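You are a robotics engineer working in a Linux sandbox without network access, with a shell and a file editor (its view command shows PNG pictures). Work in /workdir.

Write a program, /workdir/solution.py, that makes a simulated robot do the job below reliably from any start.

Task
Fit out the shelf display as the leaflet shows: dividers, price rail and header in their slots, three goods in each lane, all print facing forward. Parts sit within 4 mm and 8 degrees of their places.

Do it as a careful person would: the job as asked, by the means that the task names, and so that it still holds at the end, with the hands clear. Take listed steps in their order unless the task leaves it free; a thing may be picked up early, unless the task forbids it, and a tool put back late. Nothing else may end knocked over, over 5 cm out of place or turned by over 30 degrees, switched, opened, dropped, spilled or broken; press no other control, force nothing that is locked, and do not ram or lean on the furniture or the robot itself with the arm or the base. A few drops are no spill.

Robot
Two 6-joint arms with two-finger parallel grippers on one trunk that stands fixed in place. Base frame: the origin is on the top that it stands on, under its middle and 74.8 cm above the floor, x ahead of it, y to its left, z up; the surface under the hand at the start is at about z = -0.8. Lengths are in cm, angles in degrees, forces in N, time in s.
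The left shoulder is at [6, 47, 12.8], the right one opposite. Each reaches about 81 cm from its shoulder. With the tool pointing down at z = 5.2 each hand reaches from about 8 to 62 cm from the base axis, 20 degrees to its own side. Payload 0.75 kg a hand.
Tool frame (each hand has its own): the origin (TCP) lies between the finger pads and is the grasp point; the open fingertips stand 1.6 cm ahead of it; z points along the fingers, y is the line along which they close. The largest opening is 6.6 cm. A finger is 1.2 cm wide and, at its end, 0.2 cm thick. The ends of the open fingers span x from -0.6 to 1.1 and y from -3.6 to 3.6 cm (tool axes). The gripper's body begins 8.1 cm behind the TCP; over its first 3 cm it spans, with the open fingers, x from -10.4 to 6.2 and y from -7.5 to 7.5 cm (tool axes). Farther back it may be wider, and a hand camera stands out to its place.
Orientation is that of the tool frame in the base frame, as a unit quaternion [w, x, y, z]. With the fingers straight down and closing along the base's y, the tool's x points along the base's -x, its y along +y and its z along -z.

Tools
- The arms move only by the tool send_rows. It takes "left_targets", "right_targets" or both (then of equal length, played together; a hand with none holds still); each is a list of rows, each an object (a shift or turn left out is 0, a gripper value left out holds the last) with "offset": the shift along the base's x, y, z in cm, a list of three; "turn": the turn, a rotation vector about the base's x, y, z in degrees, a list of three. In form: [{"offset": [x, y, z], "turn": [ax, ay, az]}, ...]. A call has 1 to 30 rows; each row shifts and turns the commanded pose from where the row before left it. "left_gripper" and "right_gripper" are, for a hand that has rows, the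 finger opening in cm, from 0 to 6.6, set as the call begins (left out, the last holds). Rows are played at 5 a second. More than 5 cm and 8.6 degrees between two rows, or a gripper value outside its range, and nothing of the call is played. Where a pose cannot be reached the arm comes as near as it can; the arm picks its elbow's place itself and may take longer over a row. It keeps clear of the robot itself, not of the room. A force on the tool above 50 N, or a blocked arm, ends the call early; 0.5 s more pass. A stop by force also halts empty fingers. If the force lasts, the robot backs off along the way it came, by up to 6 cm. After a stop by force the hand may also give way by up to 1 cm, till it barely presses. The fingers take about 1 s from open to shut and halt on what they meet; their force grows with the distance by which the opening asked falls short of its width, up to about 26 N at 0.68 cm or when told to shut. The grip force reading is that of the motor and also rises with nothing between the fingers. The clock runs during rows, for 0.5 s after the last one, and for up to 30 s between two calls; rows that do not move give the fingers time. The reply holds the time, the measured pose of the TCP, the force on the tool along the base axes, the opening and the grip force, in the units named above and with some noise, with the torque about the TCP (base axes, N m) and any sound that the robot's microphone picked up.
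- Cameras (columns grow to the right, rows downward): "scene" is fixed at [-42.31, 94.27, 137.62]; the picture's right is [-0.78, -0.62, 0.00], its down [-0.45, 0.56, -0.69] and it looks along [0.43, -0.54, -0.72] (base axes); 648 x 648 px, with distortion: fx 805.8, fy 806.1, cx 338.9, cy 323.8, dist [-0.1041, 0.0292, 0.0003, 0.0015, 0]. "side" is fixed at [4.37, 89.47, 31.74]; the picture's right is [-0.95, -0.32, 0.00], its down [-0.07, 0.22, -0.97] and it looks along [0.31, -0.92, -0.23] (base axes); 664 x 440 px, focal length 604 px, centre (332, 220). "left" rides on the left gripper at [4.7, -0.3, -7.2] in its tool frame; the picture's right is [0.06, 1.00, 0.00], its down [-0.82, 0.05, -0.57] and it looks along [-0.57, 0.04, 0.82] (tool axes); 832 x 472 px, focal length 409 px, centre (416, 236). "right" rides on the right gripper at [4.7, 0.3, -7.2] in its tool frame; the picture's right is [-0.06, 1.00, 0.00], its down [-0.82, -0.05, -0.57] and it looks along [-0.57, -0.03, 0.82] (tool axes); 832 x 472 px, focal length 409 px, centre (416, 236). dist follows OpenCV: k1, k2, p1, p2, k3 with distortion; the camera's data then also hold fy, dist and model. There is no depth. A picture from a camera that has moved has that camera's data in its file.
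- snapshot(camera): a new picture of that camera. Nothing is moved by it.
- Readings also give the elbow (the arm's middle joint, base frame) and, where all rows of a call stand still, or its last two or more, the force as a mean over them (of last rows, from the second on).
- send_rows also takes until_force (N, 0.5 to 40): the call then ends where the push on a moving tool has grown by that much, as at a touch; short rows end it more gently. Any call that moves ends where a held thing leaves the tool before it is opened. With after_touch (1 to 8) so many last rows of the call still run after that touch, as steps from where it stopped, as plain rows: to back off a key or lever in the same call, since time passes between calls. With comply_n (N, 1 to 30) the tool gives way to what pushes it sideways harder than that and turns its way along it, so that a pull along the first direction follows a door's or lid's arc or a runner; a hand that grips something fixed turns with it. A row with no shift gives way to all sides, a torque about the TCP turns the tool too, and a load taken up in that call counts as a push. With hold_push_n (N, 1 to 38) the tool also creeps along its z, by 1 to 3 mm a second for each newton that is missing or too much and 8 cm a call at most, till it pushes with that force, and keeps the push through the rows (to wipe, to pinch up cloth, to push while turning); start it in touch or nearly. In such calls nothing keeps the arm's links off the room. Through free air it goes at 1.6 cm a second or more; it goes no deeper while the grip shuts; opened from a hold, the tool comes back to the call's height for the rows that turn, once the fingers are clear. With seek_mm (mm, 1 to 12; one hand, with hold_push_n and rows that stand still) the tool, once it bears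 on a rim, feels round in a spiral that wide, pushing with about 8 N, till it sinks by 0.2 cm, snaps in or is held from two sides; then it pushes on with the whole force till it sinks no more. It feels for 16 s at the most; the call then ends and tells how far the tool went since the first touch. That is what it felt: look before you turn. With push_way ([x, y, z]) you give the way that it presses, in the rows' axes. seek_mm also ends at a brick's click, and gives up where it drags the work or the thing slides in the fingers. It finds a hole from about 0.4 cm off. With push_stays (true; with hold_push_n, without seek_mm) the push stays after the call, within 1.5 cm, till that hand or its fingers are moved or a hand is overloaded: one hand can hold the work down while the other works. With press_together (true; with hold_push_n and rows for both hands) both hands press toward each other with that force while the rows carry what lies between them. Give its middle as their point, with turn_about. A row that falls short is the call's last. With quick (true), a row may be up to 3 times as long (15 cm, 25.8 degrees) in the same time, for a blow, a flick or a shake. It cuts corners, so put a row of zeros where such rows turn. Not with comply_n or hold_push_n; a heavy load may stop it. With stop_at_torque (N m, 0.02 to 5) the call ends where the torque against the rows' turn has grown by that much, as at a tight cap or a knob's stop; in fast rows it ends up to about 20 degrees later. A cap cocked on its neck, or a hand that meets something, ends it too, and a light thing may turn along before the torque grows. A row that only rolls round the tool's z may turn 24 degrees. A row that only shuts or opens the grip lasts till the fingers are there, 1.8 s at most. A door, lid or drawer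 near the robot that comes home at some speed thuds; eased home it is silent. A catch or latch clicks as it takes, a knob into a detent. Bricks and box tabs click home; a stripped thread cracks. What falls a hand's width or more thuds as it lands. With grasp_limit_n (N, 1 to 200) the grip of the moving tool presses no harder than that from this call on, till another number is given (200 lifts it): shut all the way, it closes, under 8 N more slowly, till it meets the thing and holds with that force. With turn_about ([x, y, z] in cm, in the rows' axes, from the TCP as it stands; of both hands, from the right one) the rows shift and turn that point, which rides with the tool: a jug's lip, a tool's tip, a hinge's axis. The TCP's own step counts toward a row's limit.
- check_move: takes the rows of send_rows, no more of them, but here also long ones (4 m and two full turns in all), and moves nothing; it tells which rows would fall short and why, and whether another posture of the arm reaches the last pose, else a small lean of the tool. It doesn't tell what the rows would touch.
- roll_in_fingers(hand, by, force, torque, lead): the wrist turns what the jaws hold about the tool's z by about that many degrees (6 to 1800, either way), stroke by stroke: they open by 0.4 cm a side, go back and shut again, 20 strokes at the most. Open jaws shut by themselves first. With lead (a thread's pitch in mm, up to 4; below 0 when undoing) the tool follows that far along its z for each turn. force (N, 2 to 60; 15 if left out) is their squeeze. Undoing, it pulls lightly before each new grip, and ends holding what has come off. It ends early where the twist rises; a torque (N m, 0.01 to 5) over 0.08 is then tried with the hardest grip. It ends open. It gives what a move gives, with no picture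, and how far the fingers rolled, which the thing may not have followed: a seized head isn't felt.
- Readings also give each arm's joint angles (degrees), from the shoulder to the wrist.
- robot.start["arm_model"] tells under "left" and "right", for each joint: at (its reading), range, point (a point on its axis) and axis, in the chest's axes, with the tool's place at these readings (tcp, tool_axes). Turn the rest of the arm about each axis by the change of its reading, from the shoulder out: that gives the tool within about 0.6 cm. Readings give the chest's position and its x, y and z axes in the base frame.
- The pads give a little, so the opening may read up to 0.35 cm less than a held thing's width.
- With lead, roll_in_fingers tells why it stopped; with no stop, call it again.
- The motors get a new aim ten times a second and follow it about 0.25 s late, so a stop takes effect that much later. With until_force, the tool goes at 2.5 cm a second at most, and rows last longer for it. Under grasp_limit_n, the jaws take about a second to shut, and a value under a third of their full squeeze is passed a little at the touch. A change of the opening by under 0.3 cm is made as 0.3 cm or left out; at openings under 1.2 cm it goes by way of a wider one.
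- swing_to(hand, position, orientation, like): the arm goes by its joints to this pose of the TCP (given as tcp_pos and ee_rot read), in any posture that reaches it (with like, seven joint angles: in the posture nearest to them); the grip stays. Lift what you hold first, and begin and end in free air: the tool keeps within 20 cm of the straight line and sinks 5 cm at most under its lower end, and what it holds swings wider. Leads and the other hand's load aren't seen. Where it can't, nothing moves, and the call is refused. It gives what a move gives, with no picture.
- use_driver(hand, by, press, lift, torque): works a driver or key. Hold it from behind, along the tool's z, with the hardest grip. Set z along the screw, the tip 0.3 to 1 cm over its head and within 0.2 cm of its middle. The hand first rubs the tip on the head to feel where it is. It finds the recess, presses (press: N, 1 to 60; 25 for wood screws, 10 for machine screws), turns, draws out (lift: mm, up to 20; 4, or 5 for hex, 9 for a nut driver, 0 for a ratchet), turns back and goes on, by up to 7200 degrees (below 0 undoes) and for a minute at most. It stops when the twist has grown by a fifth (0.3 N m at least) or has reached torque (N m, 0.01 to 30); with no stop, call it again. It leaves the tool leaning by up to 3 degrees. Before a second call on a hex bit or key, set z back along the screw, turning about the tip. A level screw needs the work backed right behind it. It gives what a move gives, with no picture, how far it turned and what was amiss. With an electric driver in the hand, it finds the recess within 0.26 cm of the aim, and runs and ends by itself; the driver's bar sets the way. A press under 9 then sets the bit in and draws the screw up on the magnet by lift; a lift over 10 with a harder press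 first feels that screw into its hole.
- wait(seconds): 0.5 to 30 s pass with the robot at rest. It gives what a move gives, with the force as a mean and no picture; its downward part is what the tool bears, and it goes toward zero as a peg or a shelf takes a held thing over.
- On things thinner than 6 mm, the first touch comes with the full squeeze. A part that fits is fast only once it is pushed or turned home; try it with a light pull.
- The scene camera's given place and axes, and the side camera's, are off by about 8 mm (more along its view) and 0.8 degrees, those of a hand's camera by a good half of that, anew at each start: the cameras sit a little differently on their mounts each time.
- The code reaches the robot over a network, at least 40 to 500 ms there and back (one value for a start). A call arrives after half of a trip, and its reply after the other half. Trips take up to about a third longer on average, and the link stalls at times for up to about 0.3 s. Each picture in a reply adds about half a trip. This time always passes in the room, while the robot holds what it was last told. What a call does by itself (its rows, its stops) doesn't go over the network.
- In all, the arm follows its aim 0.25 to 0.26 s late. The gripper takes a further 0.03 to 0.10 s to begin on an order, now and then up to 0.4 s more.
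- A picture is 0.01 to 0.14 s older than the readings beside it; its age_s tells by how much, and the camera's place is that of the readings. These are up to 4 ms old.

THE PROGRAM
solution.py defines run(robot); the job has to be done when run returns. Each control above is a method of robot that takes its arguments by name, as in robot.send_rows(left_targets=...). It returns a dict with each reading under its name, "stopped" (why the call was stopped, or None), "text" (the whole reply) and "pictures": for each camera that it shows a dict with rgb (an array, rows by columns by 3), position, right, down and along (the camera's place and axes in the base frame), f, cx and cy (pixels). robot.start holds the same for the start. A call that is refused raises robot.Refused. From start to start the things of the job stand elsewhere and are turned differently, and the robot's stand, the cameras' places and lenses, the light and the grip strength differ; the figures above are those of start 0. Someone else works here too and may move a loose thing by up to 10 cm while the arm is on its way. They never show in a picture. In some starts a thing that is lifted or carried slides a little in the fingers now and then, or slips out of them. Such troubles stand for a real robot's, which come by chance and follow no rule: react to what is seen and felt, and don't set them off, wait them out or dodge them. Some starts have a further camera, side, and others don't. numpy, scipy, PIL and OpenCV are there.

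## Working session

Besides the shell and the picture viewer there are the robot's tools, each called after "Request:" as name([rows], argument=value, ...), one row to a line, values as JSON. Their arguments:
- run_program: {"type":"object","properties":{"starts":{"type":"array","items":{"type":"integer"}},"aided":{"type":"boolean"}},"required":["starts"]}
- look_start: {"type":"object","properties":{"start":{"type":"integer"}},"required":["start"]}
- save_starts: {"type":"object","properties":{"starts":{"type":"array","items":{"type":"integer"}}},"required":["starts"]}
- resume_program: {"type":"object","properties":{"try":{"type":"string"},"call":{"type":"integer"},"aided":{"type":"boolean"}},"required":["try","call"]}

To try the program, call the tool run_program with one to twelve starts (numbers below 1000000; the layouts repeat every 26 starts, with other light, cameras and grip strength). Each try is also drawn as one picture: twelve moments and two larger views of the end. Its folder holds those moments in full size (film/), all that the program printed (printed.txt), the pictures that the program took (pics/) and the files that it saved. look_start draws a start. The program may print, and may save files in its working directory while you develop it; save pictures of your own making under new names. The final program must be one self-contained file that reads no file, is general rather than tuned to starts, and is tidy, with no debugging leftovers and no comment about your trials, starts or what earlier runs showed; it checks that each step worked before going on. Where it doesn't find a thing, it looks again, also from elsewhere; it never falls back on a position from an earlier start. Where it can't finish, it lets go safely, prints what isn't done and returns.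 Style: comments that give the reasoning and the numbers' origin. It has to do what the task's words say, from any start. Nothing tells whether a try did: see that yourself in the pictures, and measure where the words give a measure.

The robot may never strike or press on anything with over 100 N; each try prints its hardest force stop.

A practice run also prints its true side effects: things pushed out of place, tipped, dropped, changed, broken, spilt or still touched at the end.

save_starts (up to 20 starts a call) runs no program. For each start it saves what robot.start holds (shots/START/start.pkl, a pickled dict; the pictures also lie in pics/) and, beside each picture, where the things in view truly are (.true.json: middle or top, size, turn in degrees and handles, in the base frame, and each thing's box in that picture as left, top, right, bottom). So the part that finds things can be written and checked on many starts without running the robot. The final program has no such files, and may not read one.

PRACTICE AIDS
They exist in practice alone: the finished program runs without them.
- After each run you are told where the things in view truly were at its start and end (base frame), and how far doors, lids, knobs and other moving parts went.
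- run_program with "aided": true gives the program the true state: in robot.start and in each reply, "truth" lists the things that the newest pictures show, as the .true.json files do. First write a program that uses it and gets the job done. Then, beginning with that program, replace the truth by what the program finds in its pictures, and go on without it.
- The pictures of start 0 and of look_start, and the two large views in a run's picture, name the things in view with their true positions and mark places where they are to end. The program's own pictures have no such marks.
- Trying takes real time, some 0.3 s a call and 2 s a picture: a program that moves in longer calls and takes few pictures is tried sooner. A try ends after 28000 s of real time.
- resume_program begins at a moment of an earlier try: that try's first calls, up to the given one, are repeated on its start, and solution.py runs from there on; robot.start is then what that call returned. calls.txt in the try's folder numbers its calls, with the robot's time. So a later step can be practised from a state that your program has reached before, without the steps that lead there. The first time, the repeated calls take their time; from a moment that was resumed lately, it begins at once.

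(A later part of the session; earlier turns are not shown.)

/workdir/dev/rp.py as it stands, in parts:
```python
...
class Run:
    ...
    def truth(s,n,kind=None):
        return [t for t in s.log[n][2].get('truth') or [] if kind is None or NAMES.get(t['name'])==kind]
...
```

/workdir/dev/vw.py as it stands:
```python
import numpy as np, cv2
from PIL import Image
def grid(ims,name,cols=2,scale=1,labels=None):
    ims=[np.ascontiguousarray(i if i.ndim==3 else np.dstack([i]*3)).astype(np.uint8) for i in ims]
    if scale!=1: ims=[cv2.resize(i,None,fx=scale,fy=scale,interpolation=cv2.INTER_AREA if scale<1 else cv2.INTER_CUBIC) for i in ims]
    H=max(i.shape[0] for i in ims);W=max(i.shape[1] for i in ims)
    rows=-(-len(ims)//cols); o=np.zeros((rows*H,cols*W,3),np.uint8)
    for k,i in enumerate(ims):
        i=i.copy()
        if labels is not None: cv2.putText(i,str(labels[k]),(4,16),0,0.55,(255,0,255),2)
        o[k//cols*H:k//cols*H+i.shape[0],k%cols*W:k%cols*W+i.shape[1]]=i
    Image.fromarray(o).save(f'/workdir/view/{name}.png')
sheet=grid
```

Request:
run_program(starts=[1,3,8,10,15,17,20,23], aided=true)

```text
start 1: the program ran to its end; ended at 2837 s after 1100 calls; force stops 0; side effects: sd pads was dropped, not set down; sd pads was dropped, not set down; sd soap was dropped, not set down; picture: runs/049_start1/film.png
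truly, at the start (base frame, cm): shelf divider middle [28.9, 31.4, 2.8], turned 1.0 degrees; shelf divider middle [28.9, 27.6, 2.8], turned 1.0 degrees; shelf divider middle [29.0, 23.8, 2.8], turned 1.0 degrees; shelf divider middle [29.0, 20.0, 2.8], turned 1.0 degrees; price rail middle [41.7, 25.9, 1.8], turned -89.0 degrees; header board middle [46.2, 26.0, 9.5], turned -89.0 degrees; dish soap bottle middle [31.2, -23.0, 6.2], turned -157.0 degrees; dish soap bottle middle [21.8, -47.0, 6.2], turned -27.0 degrees; dish soap bottle middle [46.4, -18.1, 6.2], turned 92.0 degrees; scouring powder can middle [22.4, 4.5, 5.1], turned 48.0 degrees; scouring powder can middle [34.0, -34.1, 5.1], turned -90.0 degrees; scouring powder can middle [53.4, -32.7, 5.1], turned 176.0 degrees; soap pad box middle [29.4, -42.0, 4.2], turned -173.0 degrees; soap pad box middle [17.4, -31.4, 4.2], turned -97.0 degrees; soap pad box middle [42.8, -41.6, 4.2], turned -166.0 degrees; leaflet middle [60.0, -5.8, 12.4], turned -89.0 degrees
truly, at the end (base frame, cm): shelf divider middle [34.8, 6.2, 2.8], turned 1.0 degrees; shelf divider middle [34.9, -0.1, 2.8], turned 1.0 degrees; shelf divider middle [35.0, -6.3, 2.8], turned 1.0 degrees; shelf divider middle [35.0, -12.6, 2.8], turned 1.0 degrees; price rail middle [27.1, -3.3, 1.8], turned -89.0 degrees; header board middle [43.1, -3.1, 9.5], turned -89.0 degrees; dish soap bottle middle [34.8, 3.0, 7.7], turned -90.0 degrees; dish soap bottle middle [29.8, 3.0, 7.7], turned -91.0 degrees; dish soap bottle middle [39.8, 3.2, 7.7], turned -89.0 degrees; scouring powder can middle [30.0, -3.2, 6.7], turned -89.0 degrees; scouring powder can middle [39.7, -3.2, 6.7], turned -89.0 degrees; scouring powder can middle [34.7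, -3.2, 6.7], turned -90.0 degrees; soap pad box middle [35.0, -9.5, 5.7], turned -90.0 degrees; soap pad box middle [30.2, -9.5, 5.7], turned -89.0 degrees; soap pad box middle [39.7, -9.3, 5.7], turned -89.0 degrees; leaflet middle [60.0, -5.8, 12.4], turned -89.0 degrees

start 3: the program ran to its end; ended at 2730 s after 1100 calls; force stops 0; side effects: none; picture: runs/049_start3/film.png
truly, at the start (base frame, cm): shelf divider middle [25.9, 37.6, 3.5], turned 5.0 degrees; shelf divider middle [26.2, 33.5, 3.5], turned 5.0 degrees; shelf divider middle [26.6, 29.4, 3.5], turned 5.0 degrees; shelf divider middle [26.9, 25.2, 3.5], turned 5.0 degrees; price rail middle [38.9, 32.5, 2.3], turned -85.0 degrees; header board middle [43.8, 32.9, 10.8], turned -85.0 degrees; dish soap bottle middle [30.1, -39.7, 7.2], turned 22.0 degrees; dish soap bottle middle [18.6, -32.7, 7.2], turned 168.0 degrees; dish soap bottle middle [25.1, -23.5, 7.2], turned -139.0 degrees; scouring powder can middle [12.8, -2.8, 6.0], turned 63.0 degrees; scouring powder can middle [35.0, -18.1, 6.0], turned 138.0 degrees; scouring powder can middle [44.6, -17.6, 6.0], turned 58.0 degrees; soap pad box middle [43.4, -39.8, 5.0], turned -13.0 degrees; soap pad box middle [20.1, -14.4, 5.0], turned 56.0 degrees; soap pad box middle [52.7, -33.8, 5.0], turned -7.0 degrees; leaflet middle [59.5, 2.1, 12.9], turned -85.0 degrees
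truly, at the end (base frame, cm): shelf divider middle [18.3, 12.5, 0.9], turned 34.0 degrees; shelf divider middle [34.1, 6.2, 3.5], turned 5.0 degrees; shelf divider middle [34.7, -0.4, 3.5], turned 5.0 degrees; shelf divider middle [35.2, -7.2, 3.5], turned 5.0 degrees; price rail middle [26.0, 2.3, 2.3], turned -85.0 degrees; header board middle [43.1, 3.7, 10.8], turned -85.0 degrees; dish soap bottle middle [28.4, 9.4, 8.8], turned -85.0 degrees; dish soap bottle middle [33.8, 9.9, 8.8], turned -85.0 degrees; dish soap bottle middle [39.0, 10.4, 8.8], turned -85.0 degrees; scouring powder can middle [34.3, 3.0, 7.7], turned -85.0 degrees; scouring powder can middle [39.5, 3.4, 7.7], turned -85.0 degrees; scouring powder can middle [28.9, 2.6, 7.7], turned -85.0 degrees; soap pad box middle [29.4, -4.2, 6.6], turned -84.0 degrees; soap pad box middle [40.2, -3.4, 6.6], turned -86.0 degrees; soap pad box middle [34.9, -3.8, 6.6], turned -86.0 degrees

start 8: the program ran to its end; ended at 3309 s after 1363 calls; force stops 0; side effects: none; picture: runs/049_start8/film.png
truly, at the start (base frame, cm): shelf divider middle [23.0, 34.4, 2.5], turned 11.0 degrees; shelf divider middle [23.7, 30.7, 2.5], turned 11.0 degrees; shelf divider middle [24.4, 27.0, 2.5], turned 11.0 degrees; shelf divider middle [25.2, 23.2, 2.5], turned 11.0 degrees; price rail middle [36.6, 31.2, 1.4], turned -79.0 degrees; header board middle [41.1, 32.1, 9.2], turned -79.0 degrees; dish soap bottle middle [40.4, -16.6, 5.8], turned -95.0 degrees; dish soap bottle middle [48.5, -47.8, 5.8], turned 52.0 degrees; dish soap bottle middle [32.7, -27.6, 5.8], turned 25.0 degrees; scouring powder can middle [11.7, -19.5, 4.8], turned -175.0 degrees; scouring powder can middle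 [22.7, -19.7, 4.8], turned 168.0 degrees; scouring powder can middle [17.9, -8.6, 4.8], turned 151.0 degrees; soap pad box middle [60.5, -26.1, 3.8], turned -79.0 degrees; soap pad box middle [30.8, -20.2, 3.8], turned -35.0 degrees; soap pad box middle [40.2, -26.2, 3.8], turned 63.0 degrees; leaflet middle [60.1, 3.2, 13.4], turned -79.0 degrees
truly, at the end (base frame, cm): shelf divider middle [33.2, 10.6, 2.5], turned 11.0 degrees; shelf divider middle [34.4, 4.7, 2.5], turned 11.0 degrees; shelf divider middle [35.6, -1.9, 2.5], turned 11.0 degrees; shelf divider middle [36.8, -7.8, 2.5], turned 11.0 degrees; price rail middle [27.4, 0.0, 1.4], turned -79.0 degrees; header board middle [42.9, 2.9, 9.2], turned -79.0 degrees; dish soap bottle middle [33.8, 7.7, 7.4], turned -79.0 degrees; dish soap bottle middle [29.1, 6.6, 7.4], turned -79.0 degrees; dish soap bottle middle [38.6, 8.6, 7.4], turned -79.0 degrees; scouring powder can middle [30.3, 0.6, 6.3], turned -79.0 degrees; scouring powder can middle [35.0, 1.5, 6.3], turned -79.0 degrees; scouring powder can middle [39.7, 2.1, 6.3], turned -79.0 degrees; soap pad box middle [36.2, -4.9, 5.4], turned -79.0 degrees; soap pad box middle [40.9, -4.1, 5.4], turned -78.0 degrees; soap pad box middle [31.4, -5.7, 5.4], turned -80.0 degrees

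start 10: the program ran to its end; ended at 2419 s after 925 calls; force stops 0; side effects: none; picture: runs/049_start10/film.png
truly, at the start (base frame, cm): shelf divider middle [23.3, 33.5, 3.0], turned 9.0 degrees; shelf divider middle [23.9, 29.7, 3.0], turned 9.0 degrees; shelf divider middle [24.5, 26.0, 3.0], turned 9.0 degrees; shelf divider middle [25.0, 22.2, 3.0], turned 9.0 degrees; price rail middle [36.8, 29.7, 2.0], turned -81.0 degrees; header board middle [41.3, 30.4, 9.7], turned -81.0 degrees; dish soap bottle middle [44.6, -36.5, 6.4], turned 26.0 degrees; dish soap bottle middle [19.9, -9.2, 6.4], turned 48.0 degrees; dish soap bottle middle [33.7, -18.4, 6.4], turned -81.0 degrees; scouring powder can middle [11.1, 0.8, 5.3], turned 79.0 degrees; scouring powder can middle [21.9, -18.2, 5.3], turned -165.0 degrees; scouring powder can middle [48.9, -49.9, 5.3], turned -166.0 degrees; soap pad box middle [33.5, -37.0, 4.4], turned 20.0 degrees; soap pad box middle [54.3, -28.0, 4.4], turned -142.0 degrees; soap pad box middle [42.2, -20.4, 4.4], turned -20.0 degrees; leaflet middle [59.2, 0.8, 13.4], turned -81.0 degrees
truly, at the end (base frame, cm): shelf divider middle [32.5, 9.3, 3.0], turned 9.0 degrees; shelf divider middle [35.3, -9.4, 3.0], turned 9.0 degrees; shelf divider middle [33.5, 3.1, 3.0], turned 9.0 degrees; shelf divider middle [34.4, -3.2, 3.0], turned 9.0 degrees; price rail middle [26.3, -1.1, 2.0], turned -81.0 degrees; header board middle [42.0, 1.1, 9.7], turned -81.0 degrees; dish soap bottle middle [28.2, 5.6, 7.9], turned -82.0 degrees; dish soap bottle middle [37.8, 6.9, 7.9], turned -83.0 degrees; dish soap bottle middle [32.9, 6.4, 7.9], turned -81.0 degrees; scouring powder can middle [29.0, -0.7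, 6.9], turned -81.0 degrees; scouring powder can middle [38.9, 0.8, 6.9], turned -82.0 degrees; scouring powder can middle [33.9, 0.1, 6.9], turned -81.0 degrees; soap pad box middle [30.0, -6.7, 5.9], turned -81.0 degrees; soap pad box middle [35.0, -6.2, 5.9], turned -82.0 degrees; soap pad box middle [39.8, -5.5, 5.9], turned -81.0 degrees

start 15: the program ran to its end; ended at 2616 s after 1114 calls; force stops 0; side effects: sd pads was dropped, not set down; sd pads was dropped, not set down; sd pads was dropped, not set down; picture: runs/049_start15/film.png
truly, at the start (base frame, cm): shelf divider middle [23.8, 36.7, 2.9], turned 9.0 degrees; shelf divider middle [24.5, 32.5, 2.9], turned 9.0 degrees; shelf divider middle [25.1, 28.2, 2.9], turned 9.0 degrees; shelf divider middle [25.8, 24.0, 2.9], turned 9.0 degrees; price rail middle [37.1, 32.3, 1.7], turned -81.0 degrees; header board middle [42.2, 33.0, 10.5], turned -81.0 degrees; dish soap bottle middle [44.4, -16.6, 6.7], turned 12.0 degrees; dish soap bottle middle [9.9, -32.2, 6.7], turned 37.0 degrees; dish soap bottle middle [12.9, -5.8, 6.7], turned 171.0 degrees; scouring powder can middle [50.9, -31.9, 5.5], turned 166.0 degrees; scouring powder can middle [37.3, -43.7, 5.5], turned -138.0 degrees; scouring powder can middle [35.9, -18.8, 5.5], turned -64.0 degrees; soap pad box middle [36.1, -29.7, 4.5], turned -93.0 degrees; soap pad box middle [57.5, -42.8, 4.5], turned -164.0 degrees; soap pad box middle [14.9, -16.8, 4.5], turned 131.0 degrees; leaflet middle [58.3, 2.0, 12.0], turned -82.0 degrees
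truly, at the end (base frame, cm): shelf divider middle [33.1, 13.0, 2.9], turned 9.0 degrees; shelf divider middle [34.1, 6.0, 2.9], turned 9.0 degrees; shelf divider middle [35.2, -0.7, 2.9], turned 9.0 degrees; shelf divider middle [36.4, -8.2, 2.9], turned 9.0 degrees; price rail middle [26.1, 1.3, 1.7], turned -81.0 degrees; header board middle [43.7, 3.9, 10.5], turned -81.0 degrees; dish soap bottle middle [33.5, 9.7, 8.4], turned -83.0 degrees; dish soap bottle middle [28.2, 8.7, 8.4], turned -82.0 degrees; dish soap bottle middle [39.0, 10.3, 8.4], turned -81.0 degrees; scouring powder can middle [34.6, 2.6, 7.3], turned -81.0 degrees; scouring powder can middle [29.3, 1.7, 7.3], turned -80.0 degrees; scouring powder can middle [40.2, 3.4, 7.3], turned -81.0 degrees; soap pad box middle [41.3, -3.5, 6.2], turned -81.0 degrees; soap pad box middle [35.8, -4.3, 6.2], turned -82.0 degrees; soap pad box middle [30.5, -5.2, 6.2], turned -82.0 degrees

start 17: the program ran to its end; ended at 2597 s after 1118 calls; force stops 0; side effects: none; picture: runs/049_start17/film.png
truly, at the start (base frame, cm): shelf divider middle [34.6, 23.2, 3.2], turned -13.0 degrees; shelf divider middle [33.7, 19.5, 3.2], turned -13.0 degrees; shelf divider middle [32.9, 15.7, 3.2], turned -13.0 degrees; shelf divider middle [32.0, 12.0, 3.2], turned -13.0 degrees; price rail middle [45.7, 14.7, 2.2], turned -103.0 degrees; header board middle [50.2, 13.7, 10.0], turned -103.0 degrees; dish soap bottle middle [17.5, -14.2, 6.7], turned 96.0 degrees; dish soap bottle middle [27.1, -32.8, 6.7], turned -134.0 degrees; dish soap bottle middle [-2.1, -18.2, 6.7], turned -157.0 degrees; scouring powder can middle [17.9, -22.4, 5.6], turned 163.0 degrees; scouring powder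 can middle [12.3, -58.7, 5.6], turned 131.0 degrees; scouring powder can middle [-4.6, -28.3, 5.6], turned 60.0 degrees; soap pad box middle [20.3, 0.2, 4.6], turned 67.0 degrees; soap pad box middle [47.0, -41.2, 4.6], turned -75.0 degrees; soap pad box middle [38.5, -58.3, 4.6], turned 85.0 degrees; leaflet middle [57.5, -16.2, 13.0], turned -103.0 degrees
truly, at the end (base frame, cm): shelf divider middle [34.2, -2.6, 3.2], turned -13.0 degrees; shelf divider middle [31.4, -15.0, 3.2], turned -13.0 degrees; shelf divider middle [32.9, -8.6, 3.2], turned -13.0 degrees; shelf divider middle [30.0, -21.1, 3.2], turned -13.0 degrees; price rail middle [24.6, -10.1, 2.2], turned -103.0 degrees; header board middle [40.1, -13.8, 10.0], turned -103.0 degrees; dish soap bottle middle [33.5, -5.6, 8.2], turned -103.0 degrees; dish soap bottle middle [38.2, -6.7, 8.2], turned -102.0 degrees; dish soap bottle middle [28.7, -4.5, 8.2], turned -103.0 degrees; scouring powder can middle [37.1, -13.1, 7.1], turned -103.0 degrees; scouring powder can middle [27.1, -10.7, 7.1], turned -101.0 degrees; scouring powder can middle [32.1, -11.8, 7.1], turned -102.0 degrees; soap pad box middle [25.9, -17.0, 6.2], turned -101.0 degrees; soap pad box middle [35.5, -19.2, 6.2], turned -103.0 degrees; soap pad box middle [30.7, -18.0, 6.2], turned -105.0 degrees; leaflet middle [57.5, -16.2, 13.0], turned -103.0 degrees

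start 20: the program ran to its end; ended at 1606 s after 545 calls; force stops 0; side effects: none; picture: runs/049_start20/film.png
truly, at the start (base frame, cm): shelf divider middle [26.3, 29.8, 2.7], turned -3.0 degrees; shelf divider middle [26.1, 26.0, 2.7], turned -3.0 degrees; shelf divider middle [26.0, 22.2, 2.7], turned -3.0 degrees; shelf divider middle [25.8, 18.3, 2.7], turned -3.0 degrees; price rail middle [38.8, 23.4, 1.7], turned -93.0 degrees; header board middle [43.3, 23.2, 9.4], turned -93.0 degrees; dish soap bottle middle [46.6, -52.8, 6.1], turned 104.0 degrees; dish soap bottle middle [15.2, -31.8, 6.1], turned -54.0 degrees; dish soap bottle middle [37.0, -32.6, 6.1], turned -136.0 degrees; scouring powder can middle [15.5, -11.2, 5.1], turned -115.0 degrees; scouring powder can middle [20.0, -23.6, 5.1], turned 52.0 degrees; scouring powder can middle [46.2, -42.9, 5.1], turned 43.0 degrees; soap pad box middle [38.0, -20.2, 4.1], turned -9.0 degrees; soap pad box middle [30.5, -20.4, 4.1], turned 2.0 degrees; soap pad box middle [26.8, -37.2, 4.1], turned -124.0 degrees; leaflet middle [54.3, -13.2, 13.2], turned -91.0 degrees
truly, at the end (base frame, cm): shelf divider middle [30.6, 4.2, 2.7], turned -3.0 degrees; shelf divider middle [30.0, -8.1, 2.7], turned -3.0 degrees; shelf divider middle [30.3, -2.1, 2.7], turned -3.0 degrees; shelf divider middle [29.6, -14.9, 2.7], turned -3.0 degrees; price rail middle [22.4, -4.8, 1.7], turned -93.0 degrees; header board middle [43.3, 23.2, 9.4], turned -93.0 degrees; dish soap bottle middle [46.6, -52.8, 6.1], turned 104.0 degrees; dish soap bottle middle [15.2, -31.8, 6.1], turned -54.0 degrees; dish soap bottle middle [29.9, -8.5, 7.8], turned 178.0 degrees; scouring powder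 can middle [15.5, -11.2, 5.1], turned -115.0 degrees; scouring powder can middle [20.0, -23.6, 5.1], turned 52.0 degrees; scouring powder can middle [46.2, -42.9, 5.1], turned 43.0 degrees; soap pad box middle [23.8, -20.7, 4.1], turned 44.0 degrees; soap pad box middle [3.0, -19.5, 1.8], turned -42.0 degrees; soap pad box middle [26.8, -37.2, 4.1], turned -124.0 degrees; leaflet middle [54.3, -13.2, 13.2], turned -91.0 degrees

start 23: the program ran to its end; ended at 2578 s after 994 calls; force stops 0; side effects: none; picture: runs/049_start23/film.png
truly, at the start (base frame, cm): shelf divider middle [31.0, 36.4, 2.4], turned 3.0 degrees; shelf divider middle [31.3, 32.7, 2.4], turned 3.0 degrees; shelf divider middle [31.5, 29.0, 2.4], turned 3.0 degrees; shelf divider middle [31.7, 25.3, 2.4], turned 3.0 degrees; price rail middle [44.1, 31.6, 1.4], turned -87.0 degrees; header board middle [48.6, 31.9, 8.9], turned -87.0 degrees; dish soap bottle middle [24.7, -44.9, 5.7], turned -74.0 degrees; dish soap bottle middle [9.6, -9.6, 5.7], turned -128.0 degrees; dish soap bottle middle [42.5, -35.7, 5.7], turned 44.0 degrees; scouring powder can middle [21.4, -8.8, 4.7], turned 115.0 degrees; scouring powder can middle [59.7, -32.4, 4.7], turned 157.0 degrees; scouring powder can middle [42.8, -23.7, 4.7], turned 121.0 degrees; soap pad box middle [21.5, 9.0, 3.8], turned -174.0 degrees; soap pad box middle [34.0, -15.2, 3.8], turned 61.0 degrees; soap pad box middle [30.8, -33.6, 3.8], turned 68.0 degrees; leaflet middle [62.5, -1.6, 11.9], turned -84.0 degrees
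truly, at the end (base frame, cm): shelf divider middle [38.0, 11.1, 2.4], turned 3.0 degrees; shelf divider middle [38.4, 5.3, 2.4], turned 3.0 degrees; shelf divider middle [38.8, -0.9, 2.4], turned 3.0 degrees; shelf divider middle [39.2, -6.8, 2.4], turned 3.0 degrees; price rail middle [31.1, 1.8, 1.4], turned -87.0 degrees; header board middle [46.7, 2.7, 8.9], turned -87.0 degrees; dish soap bottle middle [33.4, 7.9, 7.2], turned -87.0 degrees; dish soap bottle middle [43.1, 8.6, 7.2], turned -87.0 degrees; dish soap bottle middle [38.1, 8.3, 7.2], turned -87.0 degrees; scouring powder can middle [38.6, 2.2, 6.2], turned -86.0 degrees; scouring powder can middle [34.0, 1.9, 6.2], turned -87.0 degrees; scouring powder can middle [43.4, 2.5, 6.2], turned -86.0 degrees; soap pad box middle [43.7, -3.5, 5.2], turned -87.0 degrees; soap pad box middle [38.9, -3.9, 5.2], turned -86.0 degrees; soap pad box middle [34.1, -4.1, 5.2], turned -87.0 degrees
```

```bash
cd /workdir/dev; python3 jd.py 049 2>&1 | cut -c1-170; for s in 3 20; do grep -E "^DROP|Stopped|fitted" ../runs/049_start$s/out.txt | cut -c1-200; done
```

```text
== 049_start1 DONE worst can10:0.24 bot12:0.20 box5:0.20[-0.23  0.01  0.04] ang 2(bot) ['calls 1100']
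    SB dev drop [318, 569, 652] 
    note 317 heard: thud 3
== 049_start3 DONE worst box11:0.23 div2:0.22 div3:0.19[-0.22  0.09 -0.02] ang 6(div) ['calls 1100']
    SB dev drop [380, 423, 545] 
    SB a bottle has moved [453] 
    SB something holds the right hand up [491, 505, 518, 540] 
    SB the bottle has swivelled in the fingers [526] 
    note 379 heard: thud 2
== 049_start8 DONE worst box5:0.27 can7:0.25 div1:0.23[-0.11 -0.25  0.01] ang 6(div) ['calls 1363']
    SB the left arm stopped: out of reach [64] 
    SB the right arm stopped: stopped in row 5 (right hand): the he [87] 
    SB dev drop [431, 800, 1147] 
    SB the right arm stopped: stopped in row 11 (right hand): the h [495] 
    SB the right arm stopped: stopped in row 9 (right hand): the he [696] 
    SB there is no way to get a box to its place [840, 845, 850, 855] 
    SB a can is not where it was [872, 919] 
    note 64 the arm would meet the robot's body 1
    note 87 heard: thud 4
    note 87  (right hand): the held thing left the tool 3
== 049_start10 DONE worst bot9:0.27 box11:0.26 can7:0.19[-0.13  0.24 -0.01] ang 2(bot) ['calls 925']
    SB dev drop [336, 595, 633] 
    note 594 heard: thud 2
== 049_start15 DONE worst div1:0.30 box11:0.24 div0:0.22[ 0.02  0.3  -0.01] ang 6(div) ['calls 1114']
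    SB dev drop [307, 483, 592] 
    SB the right arm stopped: stopped in row 9 (right hand): the he [759] 
    SB the right arm stopped: stopped in row 11 (right hand): the h [826] 
    SB the right arm stopped: stopped in row 8 (right hand): the he [854] 
    SB the tabs of the header are not felt where they should be [1076] 
    note 306 heard: thud 6
    note 759  (right hand): the held thing left the tool 3
== 049_start17 DONE worst can13:0.26 bot6:0.24 div2:0.19[-0.26 -0.01 -0.03] ang 6(div) ['calls 1118']
    SB dev drop [453, 547, 723] 
    SB something holds the right hand up [937, 950, 961] 
    SB the can has swivelled in the fingers [969] 
    note 452 heard: thud 3
== 049_start20 FAIL  ['calls 545']
    SB dev drop [327, 372, 427] 
    SB the right arm stopped: stopped in row 10 (right hand): the h [471] 
    SB the box has swivelled in the fingers [518] 
    SB there is no way to get a box to its place [519, 520, 521, 522] 19
    note 326 heard: thud 4
    note 471  (right hand): the held thing left the tool 1
== 049_start23 DONE worst div3:0.28 hea14:0.25 box11:0.17[-0.03 -0.28 -0.04] ang 6(div) ['calls 994']
    SB dev drop [324, 363, 480] 
    note 323 heard: thud 3
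DROP 379 bottle<19.98 1.73 13.90 h23.6 l6.3> <-14.43 -0.37 14.12 h18.7 l6.3>
DROP 422 bottle<30.59 5.28 17.21 h9.7 l0.3> <-3.55 2.26 17.44 h4.8 l0.3>
DROP 544 bottle<34.41 8.00 11.66 h3.2 l1.3> <0.49 4.64 11.88 h-1.7 l1.3>
The display is fitted out.
DROP 326 box<35.65 -17.12 15.26 h52.8 l0.2> <6.39 -11.71 16.08 h55.3 l0.2>
DROP 371 box<13.35 -16.72 12.22 h137.2 l0.2> <-15.92 -12.26 13.04 h139.6 l0.2>
DROP 426 bottle<27.40 -11.30 16.05 h-53.4 l0.3> <-2.11 -6.24 16.86 h-51.0 l0.3>
Stopped, as there is no way to get a box to its place. Not in place: 3 x box, 3 x bottle, 3 x can, 1 x header
```

```bash
cd /workdir/dev; cat seg.sh; cat rp.py | head -60; cat pv.py; python3 - <<'EOF'
from rp import *
R=Run('049_start3')
last=None
for n in sorted(R.log):
    T=R.truth(n,'divider')
    for t in T:
        if n>200 and t['centre'][1]>9:
            k=(tuple(np.round(t['centre'],0)),round(t['tilt']/4))
            if k!=last: print(n,np.round(t['centre'],1),t['tilt'],t['yaw']); last=k
EOF
```

```text
#!/bin/bash
# seg.sh RUN a b [regex] [width]
awk -v a=$2 -v b=$3 '{split($1,p,"-"); if(p[2]>=a && p[2]<=b && p[1]>=a)print}' /workdir/runs/$1/out.txt | sed -E "s/ #\([0-9, ]*\)//g; s/ -> None//; s/ +/ /g; s/_left/L/g; s/_right/R/g" | grep -E "${4:-.}" | cut -c1-${5:-180}
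"""Replay helpers: rebuild views and truth of a finished run."""
import sys,pickle,glob,re,os
sys.path.insert(0,'/workdir/dev')
import sol
from sol import *
from devtools import *
from vw import sheet
class Run:
    def __init__(s,run):
        s.dir=f'/workdir/runs/{run}'; s.log={n:(name,a,r) for n,name,a,r in pickle.load(open(s.dir+'/log.pkl','rb'))}
        s.cks=sorted(int(re.findall(r'ck(\d+)',f)[0]) for f in glob.glob(s.dir+'/ck*.pkl'))
    def job(s,n):
        s.j=restore(f'{s.dir}/ck{max([c for c in s.cks if c<=n] or s.cks[:1])}.pkl'); return s.j
    def reading(s,n):
        while 'left_tcp_pos' not in s.log[n][2]: n-=1
        return s.log[n][2]
    def view(s,n):
        side=s.log[n][1]['camera']; sc=s.j.scene; arm=[a for a in sc.arms if a.side==side][0]; arm.link.reading=s.reading(n)
        f=f'{s.dir}/own/{n:03d}_{side}.png'; rgb=np.ascontiguousarray(cv2.imread(f)[...,::-1]); PATHS[finger(rgb)]=f
        P=arm.read_tool@arm.given_mount
        return View(arm,dict(rgb=rgb,position=origin(P),right=P[:3,0],down=P[:3,1],along=P[:3,2]),arm.gap,sc.other(arm).solids())
    def truth(s,n,kind=None):
        return [t for t in s.log[n][2].get('truth') or [] if kind is None or NAMES.get(t['name'])==kind]
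def overlay(v,things,screens=(),crop=False,z=2,reach=.3):
    im=cv2.resize(np.clip(v.rgb*1.2,0,255).astype(np.uint8),None,fx=z,fy=z); allp=[]
    P=lambda q:tuple(((q+.5)*z-.5).round().astype(int).tolist())
    for t in things:
        pts=place(t.pose,t.kind.shape.outline(origin(inverse(t.pose)@v.pose)/t.scale)[0]*t.scale); pts=v.project(pts[v.sees(pts,screens)]); allp+=list(pts)
        for q in pts: cv2.circle(im,P(q),2,(0,255,255),-1)
    if crop:
        if allp: lo=np.maximum(np.min(allp,0)-35,0).astype(int)*z; hi=(np.max(allp,0)+35).astype(int)*z; im=im[lo[1]:hi[1],lo[0]:hi[0]]
        f=min(1,400/max(im.shape)); im=cv2.resize(im,None,fx=f,fy=f,interpolation=cv2.INTER_AREA)
    return im
def frame(R):
    """truth -> calibrated frame, from what is seated at the end"""
    j=R.job(9999); S=j.scene; P=[];Q=[];W=[]
    for st in STEPS:
        if st not in j.done: continue
        g=j.goal(st); c=place(g,[[0,0,(st[0].bottom+st[0].height)/2*S.scale]])[0]
        for n in sorted(R.log,reverse=True):
            T=[t for t in R.truth(n,st[0].name) if norm(c-t['centre'])<2.2 and t['tilt']<2]
            if T: break
        if T: P.append(c);Q.append(T[0]['centre']);W.append([1,1,1] if st[0] in (DIVIDER,RAIL) else [0,0,1])
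    P=np.array(P);Q=np.array(Q); C=shift(*P.mean(0))
    f=lambda x:C@motion(x)@inverse(C)
    return f(least_squares(lambda x:np.r_[((place(f(x),Q)-P)*W).ravel(),x[3:]*.02],np.zeros(6),loss='cauchy',f_scale=.1).x)
def parse(s):
    x,y,z,h,l=map(float,re.findall(r'-?[\d.]+',s)); return shift(x,y,z)@turn(Z,h)
import sys,glob,cv2
sys.path.insert(0,'/workdir/dev')
from vw import sheet
F=[glob.glob(f'/workdir/runs/{sys.argv[1]}/own/{int(n):03d}_*')[0] for n in sys.argv[2:]]
sheet([cv2.imread(f)[...,::-1] for f in F],'a',1 if len(F)<2 else 2 if len(F)<7 else 3,1 if len(F)<3 else .8 if len(F)<7 else .6,labels=[f.split('/')[-1] for f in F])
201 [25.9 37.6  3.5] 0 5.0
213 [25.7 37.7  7.4] 0 5.0
214 [25.8 37.6 20.2] 0 5.0
215 [32.6 14.  20.5] 0 5.0
216 [32.8 13.7  6.3] 0 5.0
220 [32.8 13.8  5.2] 0 5.0
223 [33.1 13.4  5.2] 0 5.0
224 [33.5 13.3  5. ] 0 5.0
225 [33.4 13.3  3.8] 0 5.0
226 [33.5 13.2  3.5] 0 5.0
422 [33.4 13.5  3.5] 6 5.0
581 [33.4 13.4  3.5] 3 5.0
582 [33.5 13.4  7.4] 2 4.0
583 [33.4 13.3 18.3] 2 4.0
587 [23.   9.6 32.9] 53 -34.0
623 [18.3 12.5  0.9] 86 34.0
```

View /workdir/runs/049_start3/film.png

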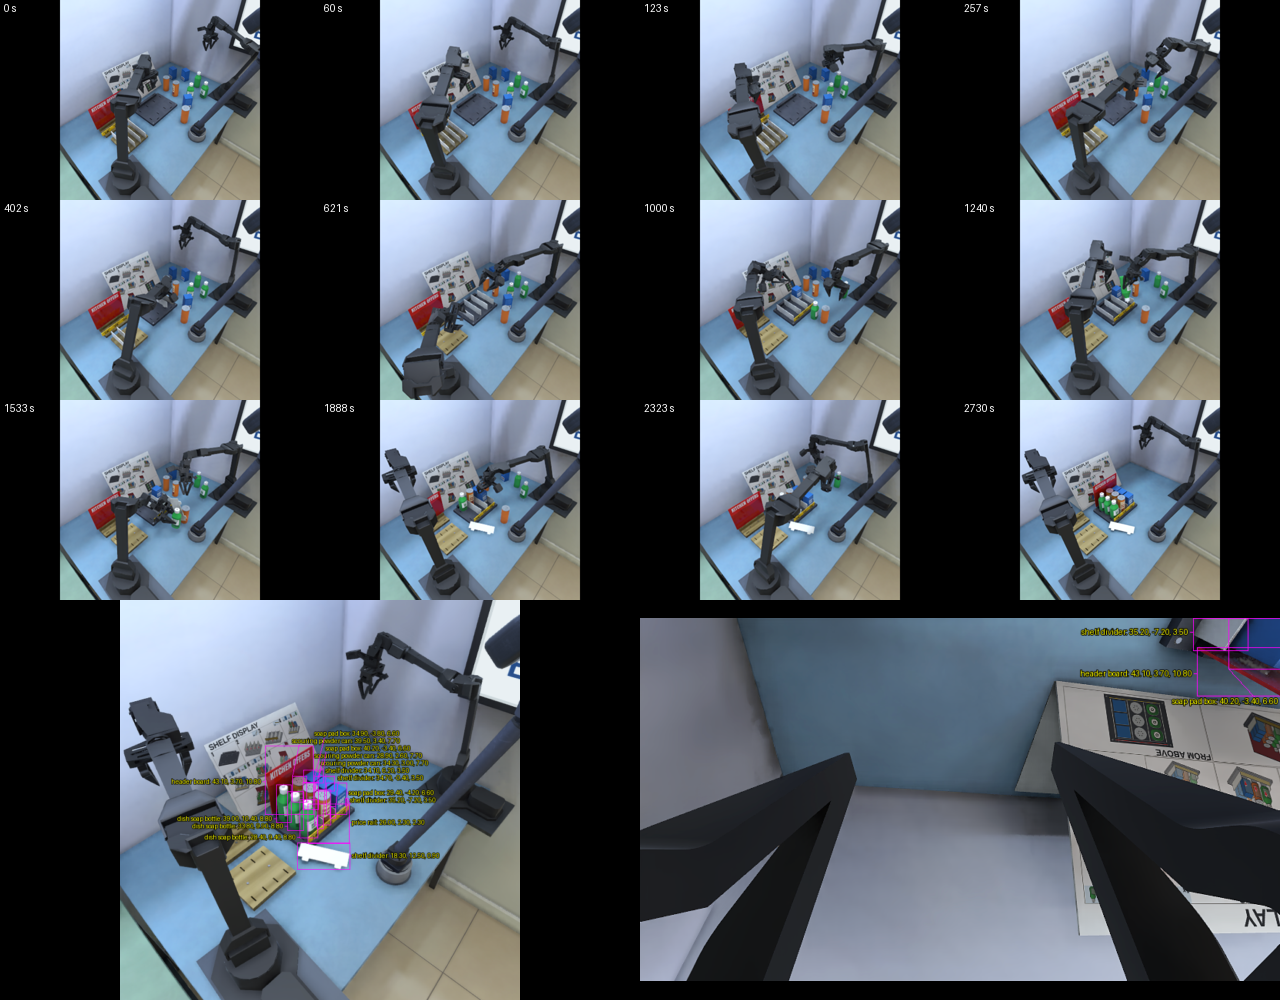

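```bash
cd /workdir/dev; sed -n 264,390p src/f_things.py; sed -n 14,135p src/k_work.py
```

```text
    def matcher(self, views, screens, slack=0.0):
        """A function that tells for poses, from -1 to 1, how well the colours in the views bear them out.

        Without `slack` the poses are to be near the present one. With it they may be anywhere,
        and count as right if they are within about that many cm.
        """
        shape = self.shape
        cover = shape.cover.clip(0.1, 0.9)
        # Log odds against a background that has the tint in one pixel of ten.
        plain, tinted = np.log([(1 - cover) / 0.9, cover / 0.1]) / np.log(9)
        evidence = []
        for view in views:
            # What is hidden is judged once, on a coarse net of rays.
            rows, columns = np.mgrid[6:view.lens.size[1]:12, 6:view.lens.size[0]:12]
            rays = view.lens.rays(np.c_[columns.ravel(), rows.ravel()])
            ends = place(view.pose, rays * (100 if slack else norm(self.points().mean(0) - origin(view.pose))))
            like = cv2.dilate(view.tinted(shape.tint), np.ones([2 * int(slack * view.lens.focal[0] / 70) + 1] * 2))
            clear = cv2.resize(np.float32(view.sees(ends, screens).reshape(rows.shape)), like.shape[::-1])
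            evidence.append((view, like, clear * view.area[::2, ::2]))

        def match(poses, count):
            points = self.points(count, poses)
            normals = shape.normals[:count] @ np.swapaxes(poses[..., :3, :3], -1, -2)
            total, weight = 0, np.full(points.shape[:-1], 1e-6)
            for view, like, clear in evidence:
                pixels = np.clip(view.project(points) + 0.5, 0, view.lens.size - 1).astype(int)
                column, row = np.moveaxis(pixels // 2, -1, 0)
                # Seen at a glancing angle, a face mirrors the room and loses its colour.
                facing = (unit(origin(view.pose) - points) * normals).sum(-1)
                shown = clear[row, column] * np.maximum(facing - 0.15, 0)**2
                total, weight = total + shown * like[row, column], weight + shown
            known, odds = np.minimum(8 * weight, 1), plain[:count] + (tinted - plain)[:count] * total / weight
            return (known * odds).sum(-1) / (known.sum(-1) + 0.1 * count)

        return match

    def nestle(self, views, screens, solids):
        """Move the thing from a very rough pose to where its colours fit best without its piercing the solids."""
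        match, centre = self.matcher(views, screens), self.pose @ self.middle

        def posed(steps):
            return centre @ motion(steps * [1.5, 1.5, 1.5, 20, 20, 60]) @ inverse(self.middle)

        def merit(poses):
            return match(poses, 200) + 0.2 * np.minimum(room_among(solids, self.outline(poses), 0) + 0.3, 0)

        self.pose = posed(climb(lambda steps: merit(posed(steps)), np.zeros(6), 1))

    def edge_merits(self, view, spread, screens, reach):
        """How much the view looks like the thing's border at each half pixel across its edges, `reach` cm each way,
        and by how many half pixels each row of `spread` moves the edges."""
        camera, tint = inverse(self.pose) @ view.pose, self.kind.shape.tint
        points, tangents, tinted = self.kind.shape.outline(origin(camera) / self.scale)
        seen = view.sees(place(self.pose, points * self.scale), screens)
        points, tangents, tinted = points[seen] * self.scale, tangents[seen], tinted[seen, None]
        if len(points) < 8:
            return None
        reach *= view.lens.focal[0] / norm(points - origin(camera), axis=1).mean()
        pitch = max(0.5, reach / 35)
        count = round(reach / pitch) + 6
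        profiles, pixels, normals = view.cross_sections(camera, points, tangents, pitch * np.arange(-count, count + 1))
        light = profiles.min(-1) + 1
        like = np.where(tinted & (tint != WHITE), likeness(profiles, tint),
                        likeness(profiles, WHITE) * light / ndimage.maximum_filter1d(light, 41))
        # A border is a change of colour, well above the grain, with the thing's colour on its inner side only.
        merit = norm(slope(profiles), axis=-1) * np.roll(like, 3, 1) * (1 - 0.8 * np.roll(like, -3, 1))
        peaks = merit / (merit + 8) * (merit == ndimage.maximum_filter1d(merit, 3))
        # Each is widened to what the camera's own pose may be off by.
        merit = np.max([np.roll(peaks, k, 1) * np.exp(-(k / 6)**2) for k in range(-10, 11)], 0)
        merit[:, :6] = merit[:, -6:] = 0
        moved = view.lens.project(motion(-1e-3 * spread) @ camera, points)
        return merit, 1e3 / pitch * ((moved - pixels) * normals).sum(-1)

    def fit(self, views, spread, screens):
        """Move the thing's edges onto those in the views. Gives how well they agree, from 0 to 1."""
        prior, step, agreement = self.pose, np.zeros(6), 0.0
        for reach, width in ((2.2, 1), (1.5, 0.7), (0.4, 0.1)):  # from coarse to fine
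            found = [each for view in views if (each := self.edge_merits(view, spread, screens, reach))]

            def merits(steps):
                for merit, slopes in found:
                    count, length = merit.shape
                    columns = np.clip((steps - step) @ slopes + length / 2, 0, length - 1)
                    yield merit[np.arange(count), columns.astype(int)]

            if found:
                # Neighbouring points err alike, so a view counts for little more with many of them than with few.
                best = climb(lambda steps: sum(80 * each.sum(-1) / (each.shape[-1] + 40) for each in merits(steps))
                             - (steps**2).sum(-1) / 2, step, width)
                agreement, step = np.concatenate(list(merits(best))).mean(), best
                self.pose = prior @ motion(step @ spread)
        return agreement

    def locate(self, views, spread, screens, starts=shift([0])):
        """Find the pose from a rough one, setting out from each of the `starts`, which are relative to it."""
        views = sorted(views, key=lambda view: -view.sees(self.points(), screens).mean()
                       / apart(view.pose, self.pose))[:6]
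        screens = [solid for solid in screens
                   if any(solid.grown(2).hides(origin(view.pose), self.points()).any() for view in views)]
        match = self.matcher(views, screens)
        rough, trials = self.pose, []
        for self.pose in rough @ starts:
            trials.append((self.fit(views, spread, screens), match(self.pose, SAMPLES), self.pose))
        edges, colour, self.pose = max(trials, key=lambda trial: trial[0] + 2 * trial[1]
                                       - 0.04 * apart(trial[2] @ self.middle, rough @ self.middle))
        lead = colour - match(self.pose @ turn(Z, np.arange(60, 301, 30)), SAMPLES).max()
        # Glare and shade take much of the colour, so it needs only to make up what the edges lack.
        found = edges > self.least_agreement and edges + colour > (0.25 if self.placed else 0.46)
        return Sighting(edges, colour, lead, found)


def climb(score, start, width):
    """The six numbers near `start` that score highest, by differential evolution."""
    random = np.random.default_rng(0)
    trials = np.vstack([start, start + width * random.normal(size=(300, 6)) * random.uniform(0, 1.3, (300, 1))])
    for _ in range(16):
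        best = trials[np.argsort(-score(trials))[:16]]
        first, second, third = random.choice(best, (3, 120))
        leaps = width * random.normal(size=first.shape) * (random.uniform(size=first.shape) < 0.1)
        trials = np.vstack([best, first + 0.5 * (second - third) + leaps])
    return best[0]


class Worker:
    def __init__(self, scene, mover):
        self.scene, self.mover = scene, mover

    def overhead(self, arm, tool):
        """The tool pose straight above `tool` that is higher than the goods, or the highest that the arm can have."""
        scene, tools = self.scene, shift(z=np.arange(22.0)) @ tool
        joints = np.nan_to_num(arm.joints_for(tools))
        rooms = arm.room(joints, scene.obstacles(arm.load), arm.gap)
        possible = np.cumprod((joint_room(joints) > 0) & (rooms > min(rooms[0], 1) - 0.4)).sum()
        centres, radii = hand_balls(tools, arm.gap, arm.load_balls)
        clear = np.minimum((centres[..., Z] - radii).min(-1) - origin(scene.bench)[Z] - BOTTLE.height * scene.scale,
                           room_among(scene.parts(arm.load), centres, radii))
        return tools[min(max(possible - 1, 0), (clear < MARGIN).sum())]

    def come_over(self, arm, tool):
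        top = self.overhead(arm, tool)
        self.mover.make_room(arm, blend(tool, top, [0, 0.5, 1]))
        self.mover.go(arm, arm.joints_for(top))

    def rise(self, arm):
        """Lift the hand straight up, slowly as long as it is among other things."""
        start, top = arm.tool, self.overhead(arm, arm.tool)
        if stride(start, top) > 5:
            arm.glide(shift(z=4) @ start, 0.6, free=False)
        if stride(start, top) > 0:
            arm.glide(top, 1.5, free=False)

    def close_on(self, thing, grip):
        arm, before = grip.arm, grip.arm.gap
        arm.grip(0, grasp_limit_n=RIM_SQUEEZE / grip.width if by_rim(thing, grip) else SQUEEZE[thing.kind])
        if not arm.grips(grip.width):
            arm.grip(before)
            raise Setback(f"the fingers found no hold on a {thing.kind.name}")
        arm.load, arm.hold = thing, squared(inverse(arm.tool) @ thing.pose, grip.grasp)
        arm.grip_used, arm.tipped = grip, 0.0
        thing.tumbled &= thing.kind in GOODS or by_rim(thing, grip)

    def recover(self):
        """After a setback, feel what the hands still hold and lift them clear."""
        arms = self.scene.arms
        arms[0].link.call("wait", seconds=1.5)  # fingers that have lost their load shut within this time
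        for arm in arms:
            if arm.load is not None and not arm.grips(arm.grip_used.width):
                self.scene.lose(arm.load)
                arm.load = None
        for arm in arms:
            with suppress(Setback):
                self.rise(arm)

    def last_look(self, arm, thing):
        """Check from just before the thing that it is still there; this also cancels the arm's own error."""
        view, screens, known = self.mover.snap(arm), self.scene.screens(thing), thing.pose
        if view.sees(thing.outline(known), screens).mean() > 0.2:
            if thing.fit([view], MEASURED, screens) < 0.9 * thing.least_agreement or apart(thing.pose, known) > 0.9:
                thing.pose = known
                raise Setback(f"a {thing.kind.name} has moved")

    def take(self, thing, grip):
        """Come down over the thing, look at it once more from 3.5 cm above its top, and grip it."""
        arm, tool = grip.arm, thing.pose @ grip.grasp
        # The fingers open so far that they have as much room to the thing as to its neighbours.
        gaps = np.minimum(grip.width + np.array([1.7, 1.25, 0.8]), WIDEST)
        rooms = arm.room(arm.joints_for(np.array([tool] * 3)), self.scene.obstacles(thing), gaps)
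        arm.grip(gaps[np.minimum(rooms, (gaps - grip.width) / 2).argmax()])
        self.come_over(arm, tool)
        height = thing.outline(thing.pose)[:, Z].max() + 3.5 - origin(tool)[Z]
        if origin(arm.tool)[Z] > origin(tool)[Z] + height + 1:
            arm.glide(shift(z=height) @ tool, 1.5)
        self.last_look(arm, thing)
        tool = thing.pose @ grip.grasp
        if thing.kind in GOODS or not thing.fallen:
            thing.home = thing.pose
        way = np.eye(3)[Z] - tool[Z, Y] * tool[:3, Y]  # along the pads, as steeply as can be
        arm.settle(shift(*way / way[Z] * min(height - 1, origin(arm.tool)[Z] - origin(tool)[Z])) @ tool, within=0.2)
        arm.settle(tool)
        if by_rim(thing, grip):  # to get hold of so low a rim, the fingertips have to bear on what it lies on
            arm.glide(tool @ shift(z=HOVER + 0.5), 0.2, free=False)
        self.close_on(thing, grip)

    def pick(self, thing, grip):
        self.take(thing, grip)
        self.rise(grip.arm)
        if thing.fallen:  # taken off its middle, it may swing down
            self.check_hold(grip.arm)

    def nudge(self, good, grip, goal):
        """Shift a good that stands nearly right. Over so short a way, the arm's own errors cancel."""
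        change = goal @ inverse(good.pose)
        self.take(good, grip)
        self.land(grip.arm, change @ good.home)

    def release(self, arm, pose):
        """Open only a little, as the goods in a lane stand about 5 mm apart."""
        gap = arm.grip_used.width + (1.3 if arm.load.kind in PANELS else 0.7)
        arm.load.pose, arm.load = pose, None
        arm.grip(gap)

    def hand_over(self, thing, plan):
        giver, taker = plan.first.arm, plan.second.arm
        tool = plan.station @ inverse(giver.hold)
        self.mover.make_room(giver, tool[None])
        self.mover.go(giver, giver.joints_for(tool))
        self.check_hold(giver)
        self.mover.go(taker, taker.joints_for(thing.pose @ plan.second.grasp @ shift(z=-BACK_OFF)))
        self.last_look(taker, thing)
        taker.grip(2.0)
        taker.settle(thing.pose @ plan.second.grasp)
        self.close_on(thing, plan.second)
        self.release(giver, thing.pose)
        giver.glide(giver.tool @ shift(z=-BACK_OFF), 0.8, free=False)

    def watch(self, arm, points, tools):
        """Have the other hand look at the arm's load, from where it won't be in the way of these tool poses."""
        thing, other = arm.load, self.scene.other(arm)
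        keep_off = [solid.grown(1) for tool in tools for solid in arm.solids(arm.joints_for(tool))]
        front = heading(thing.pose) + 180
        for spread in (50 if thing.kind in GOODS else 180, 180):
            if views := self.mover.look(other, points, (17, 36), elevation=(15, 60), subject=thing, keep_off=keep_off,
                                        azimuth=(front - spread, front + spread)):
```

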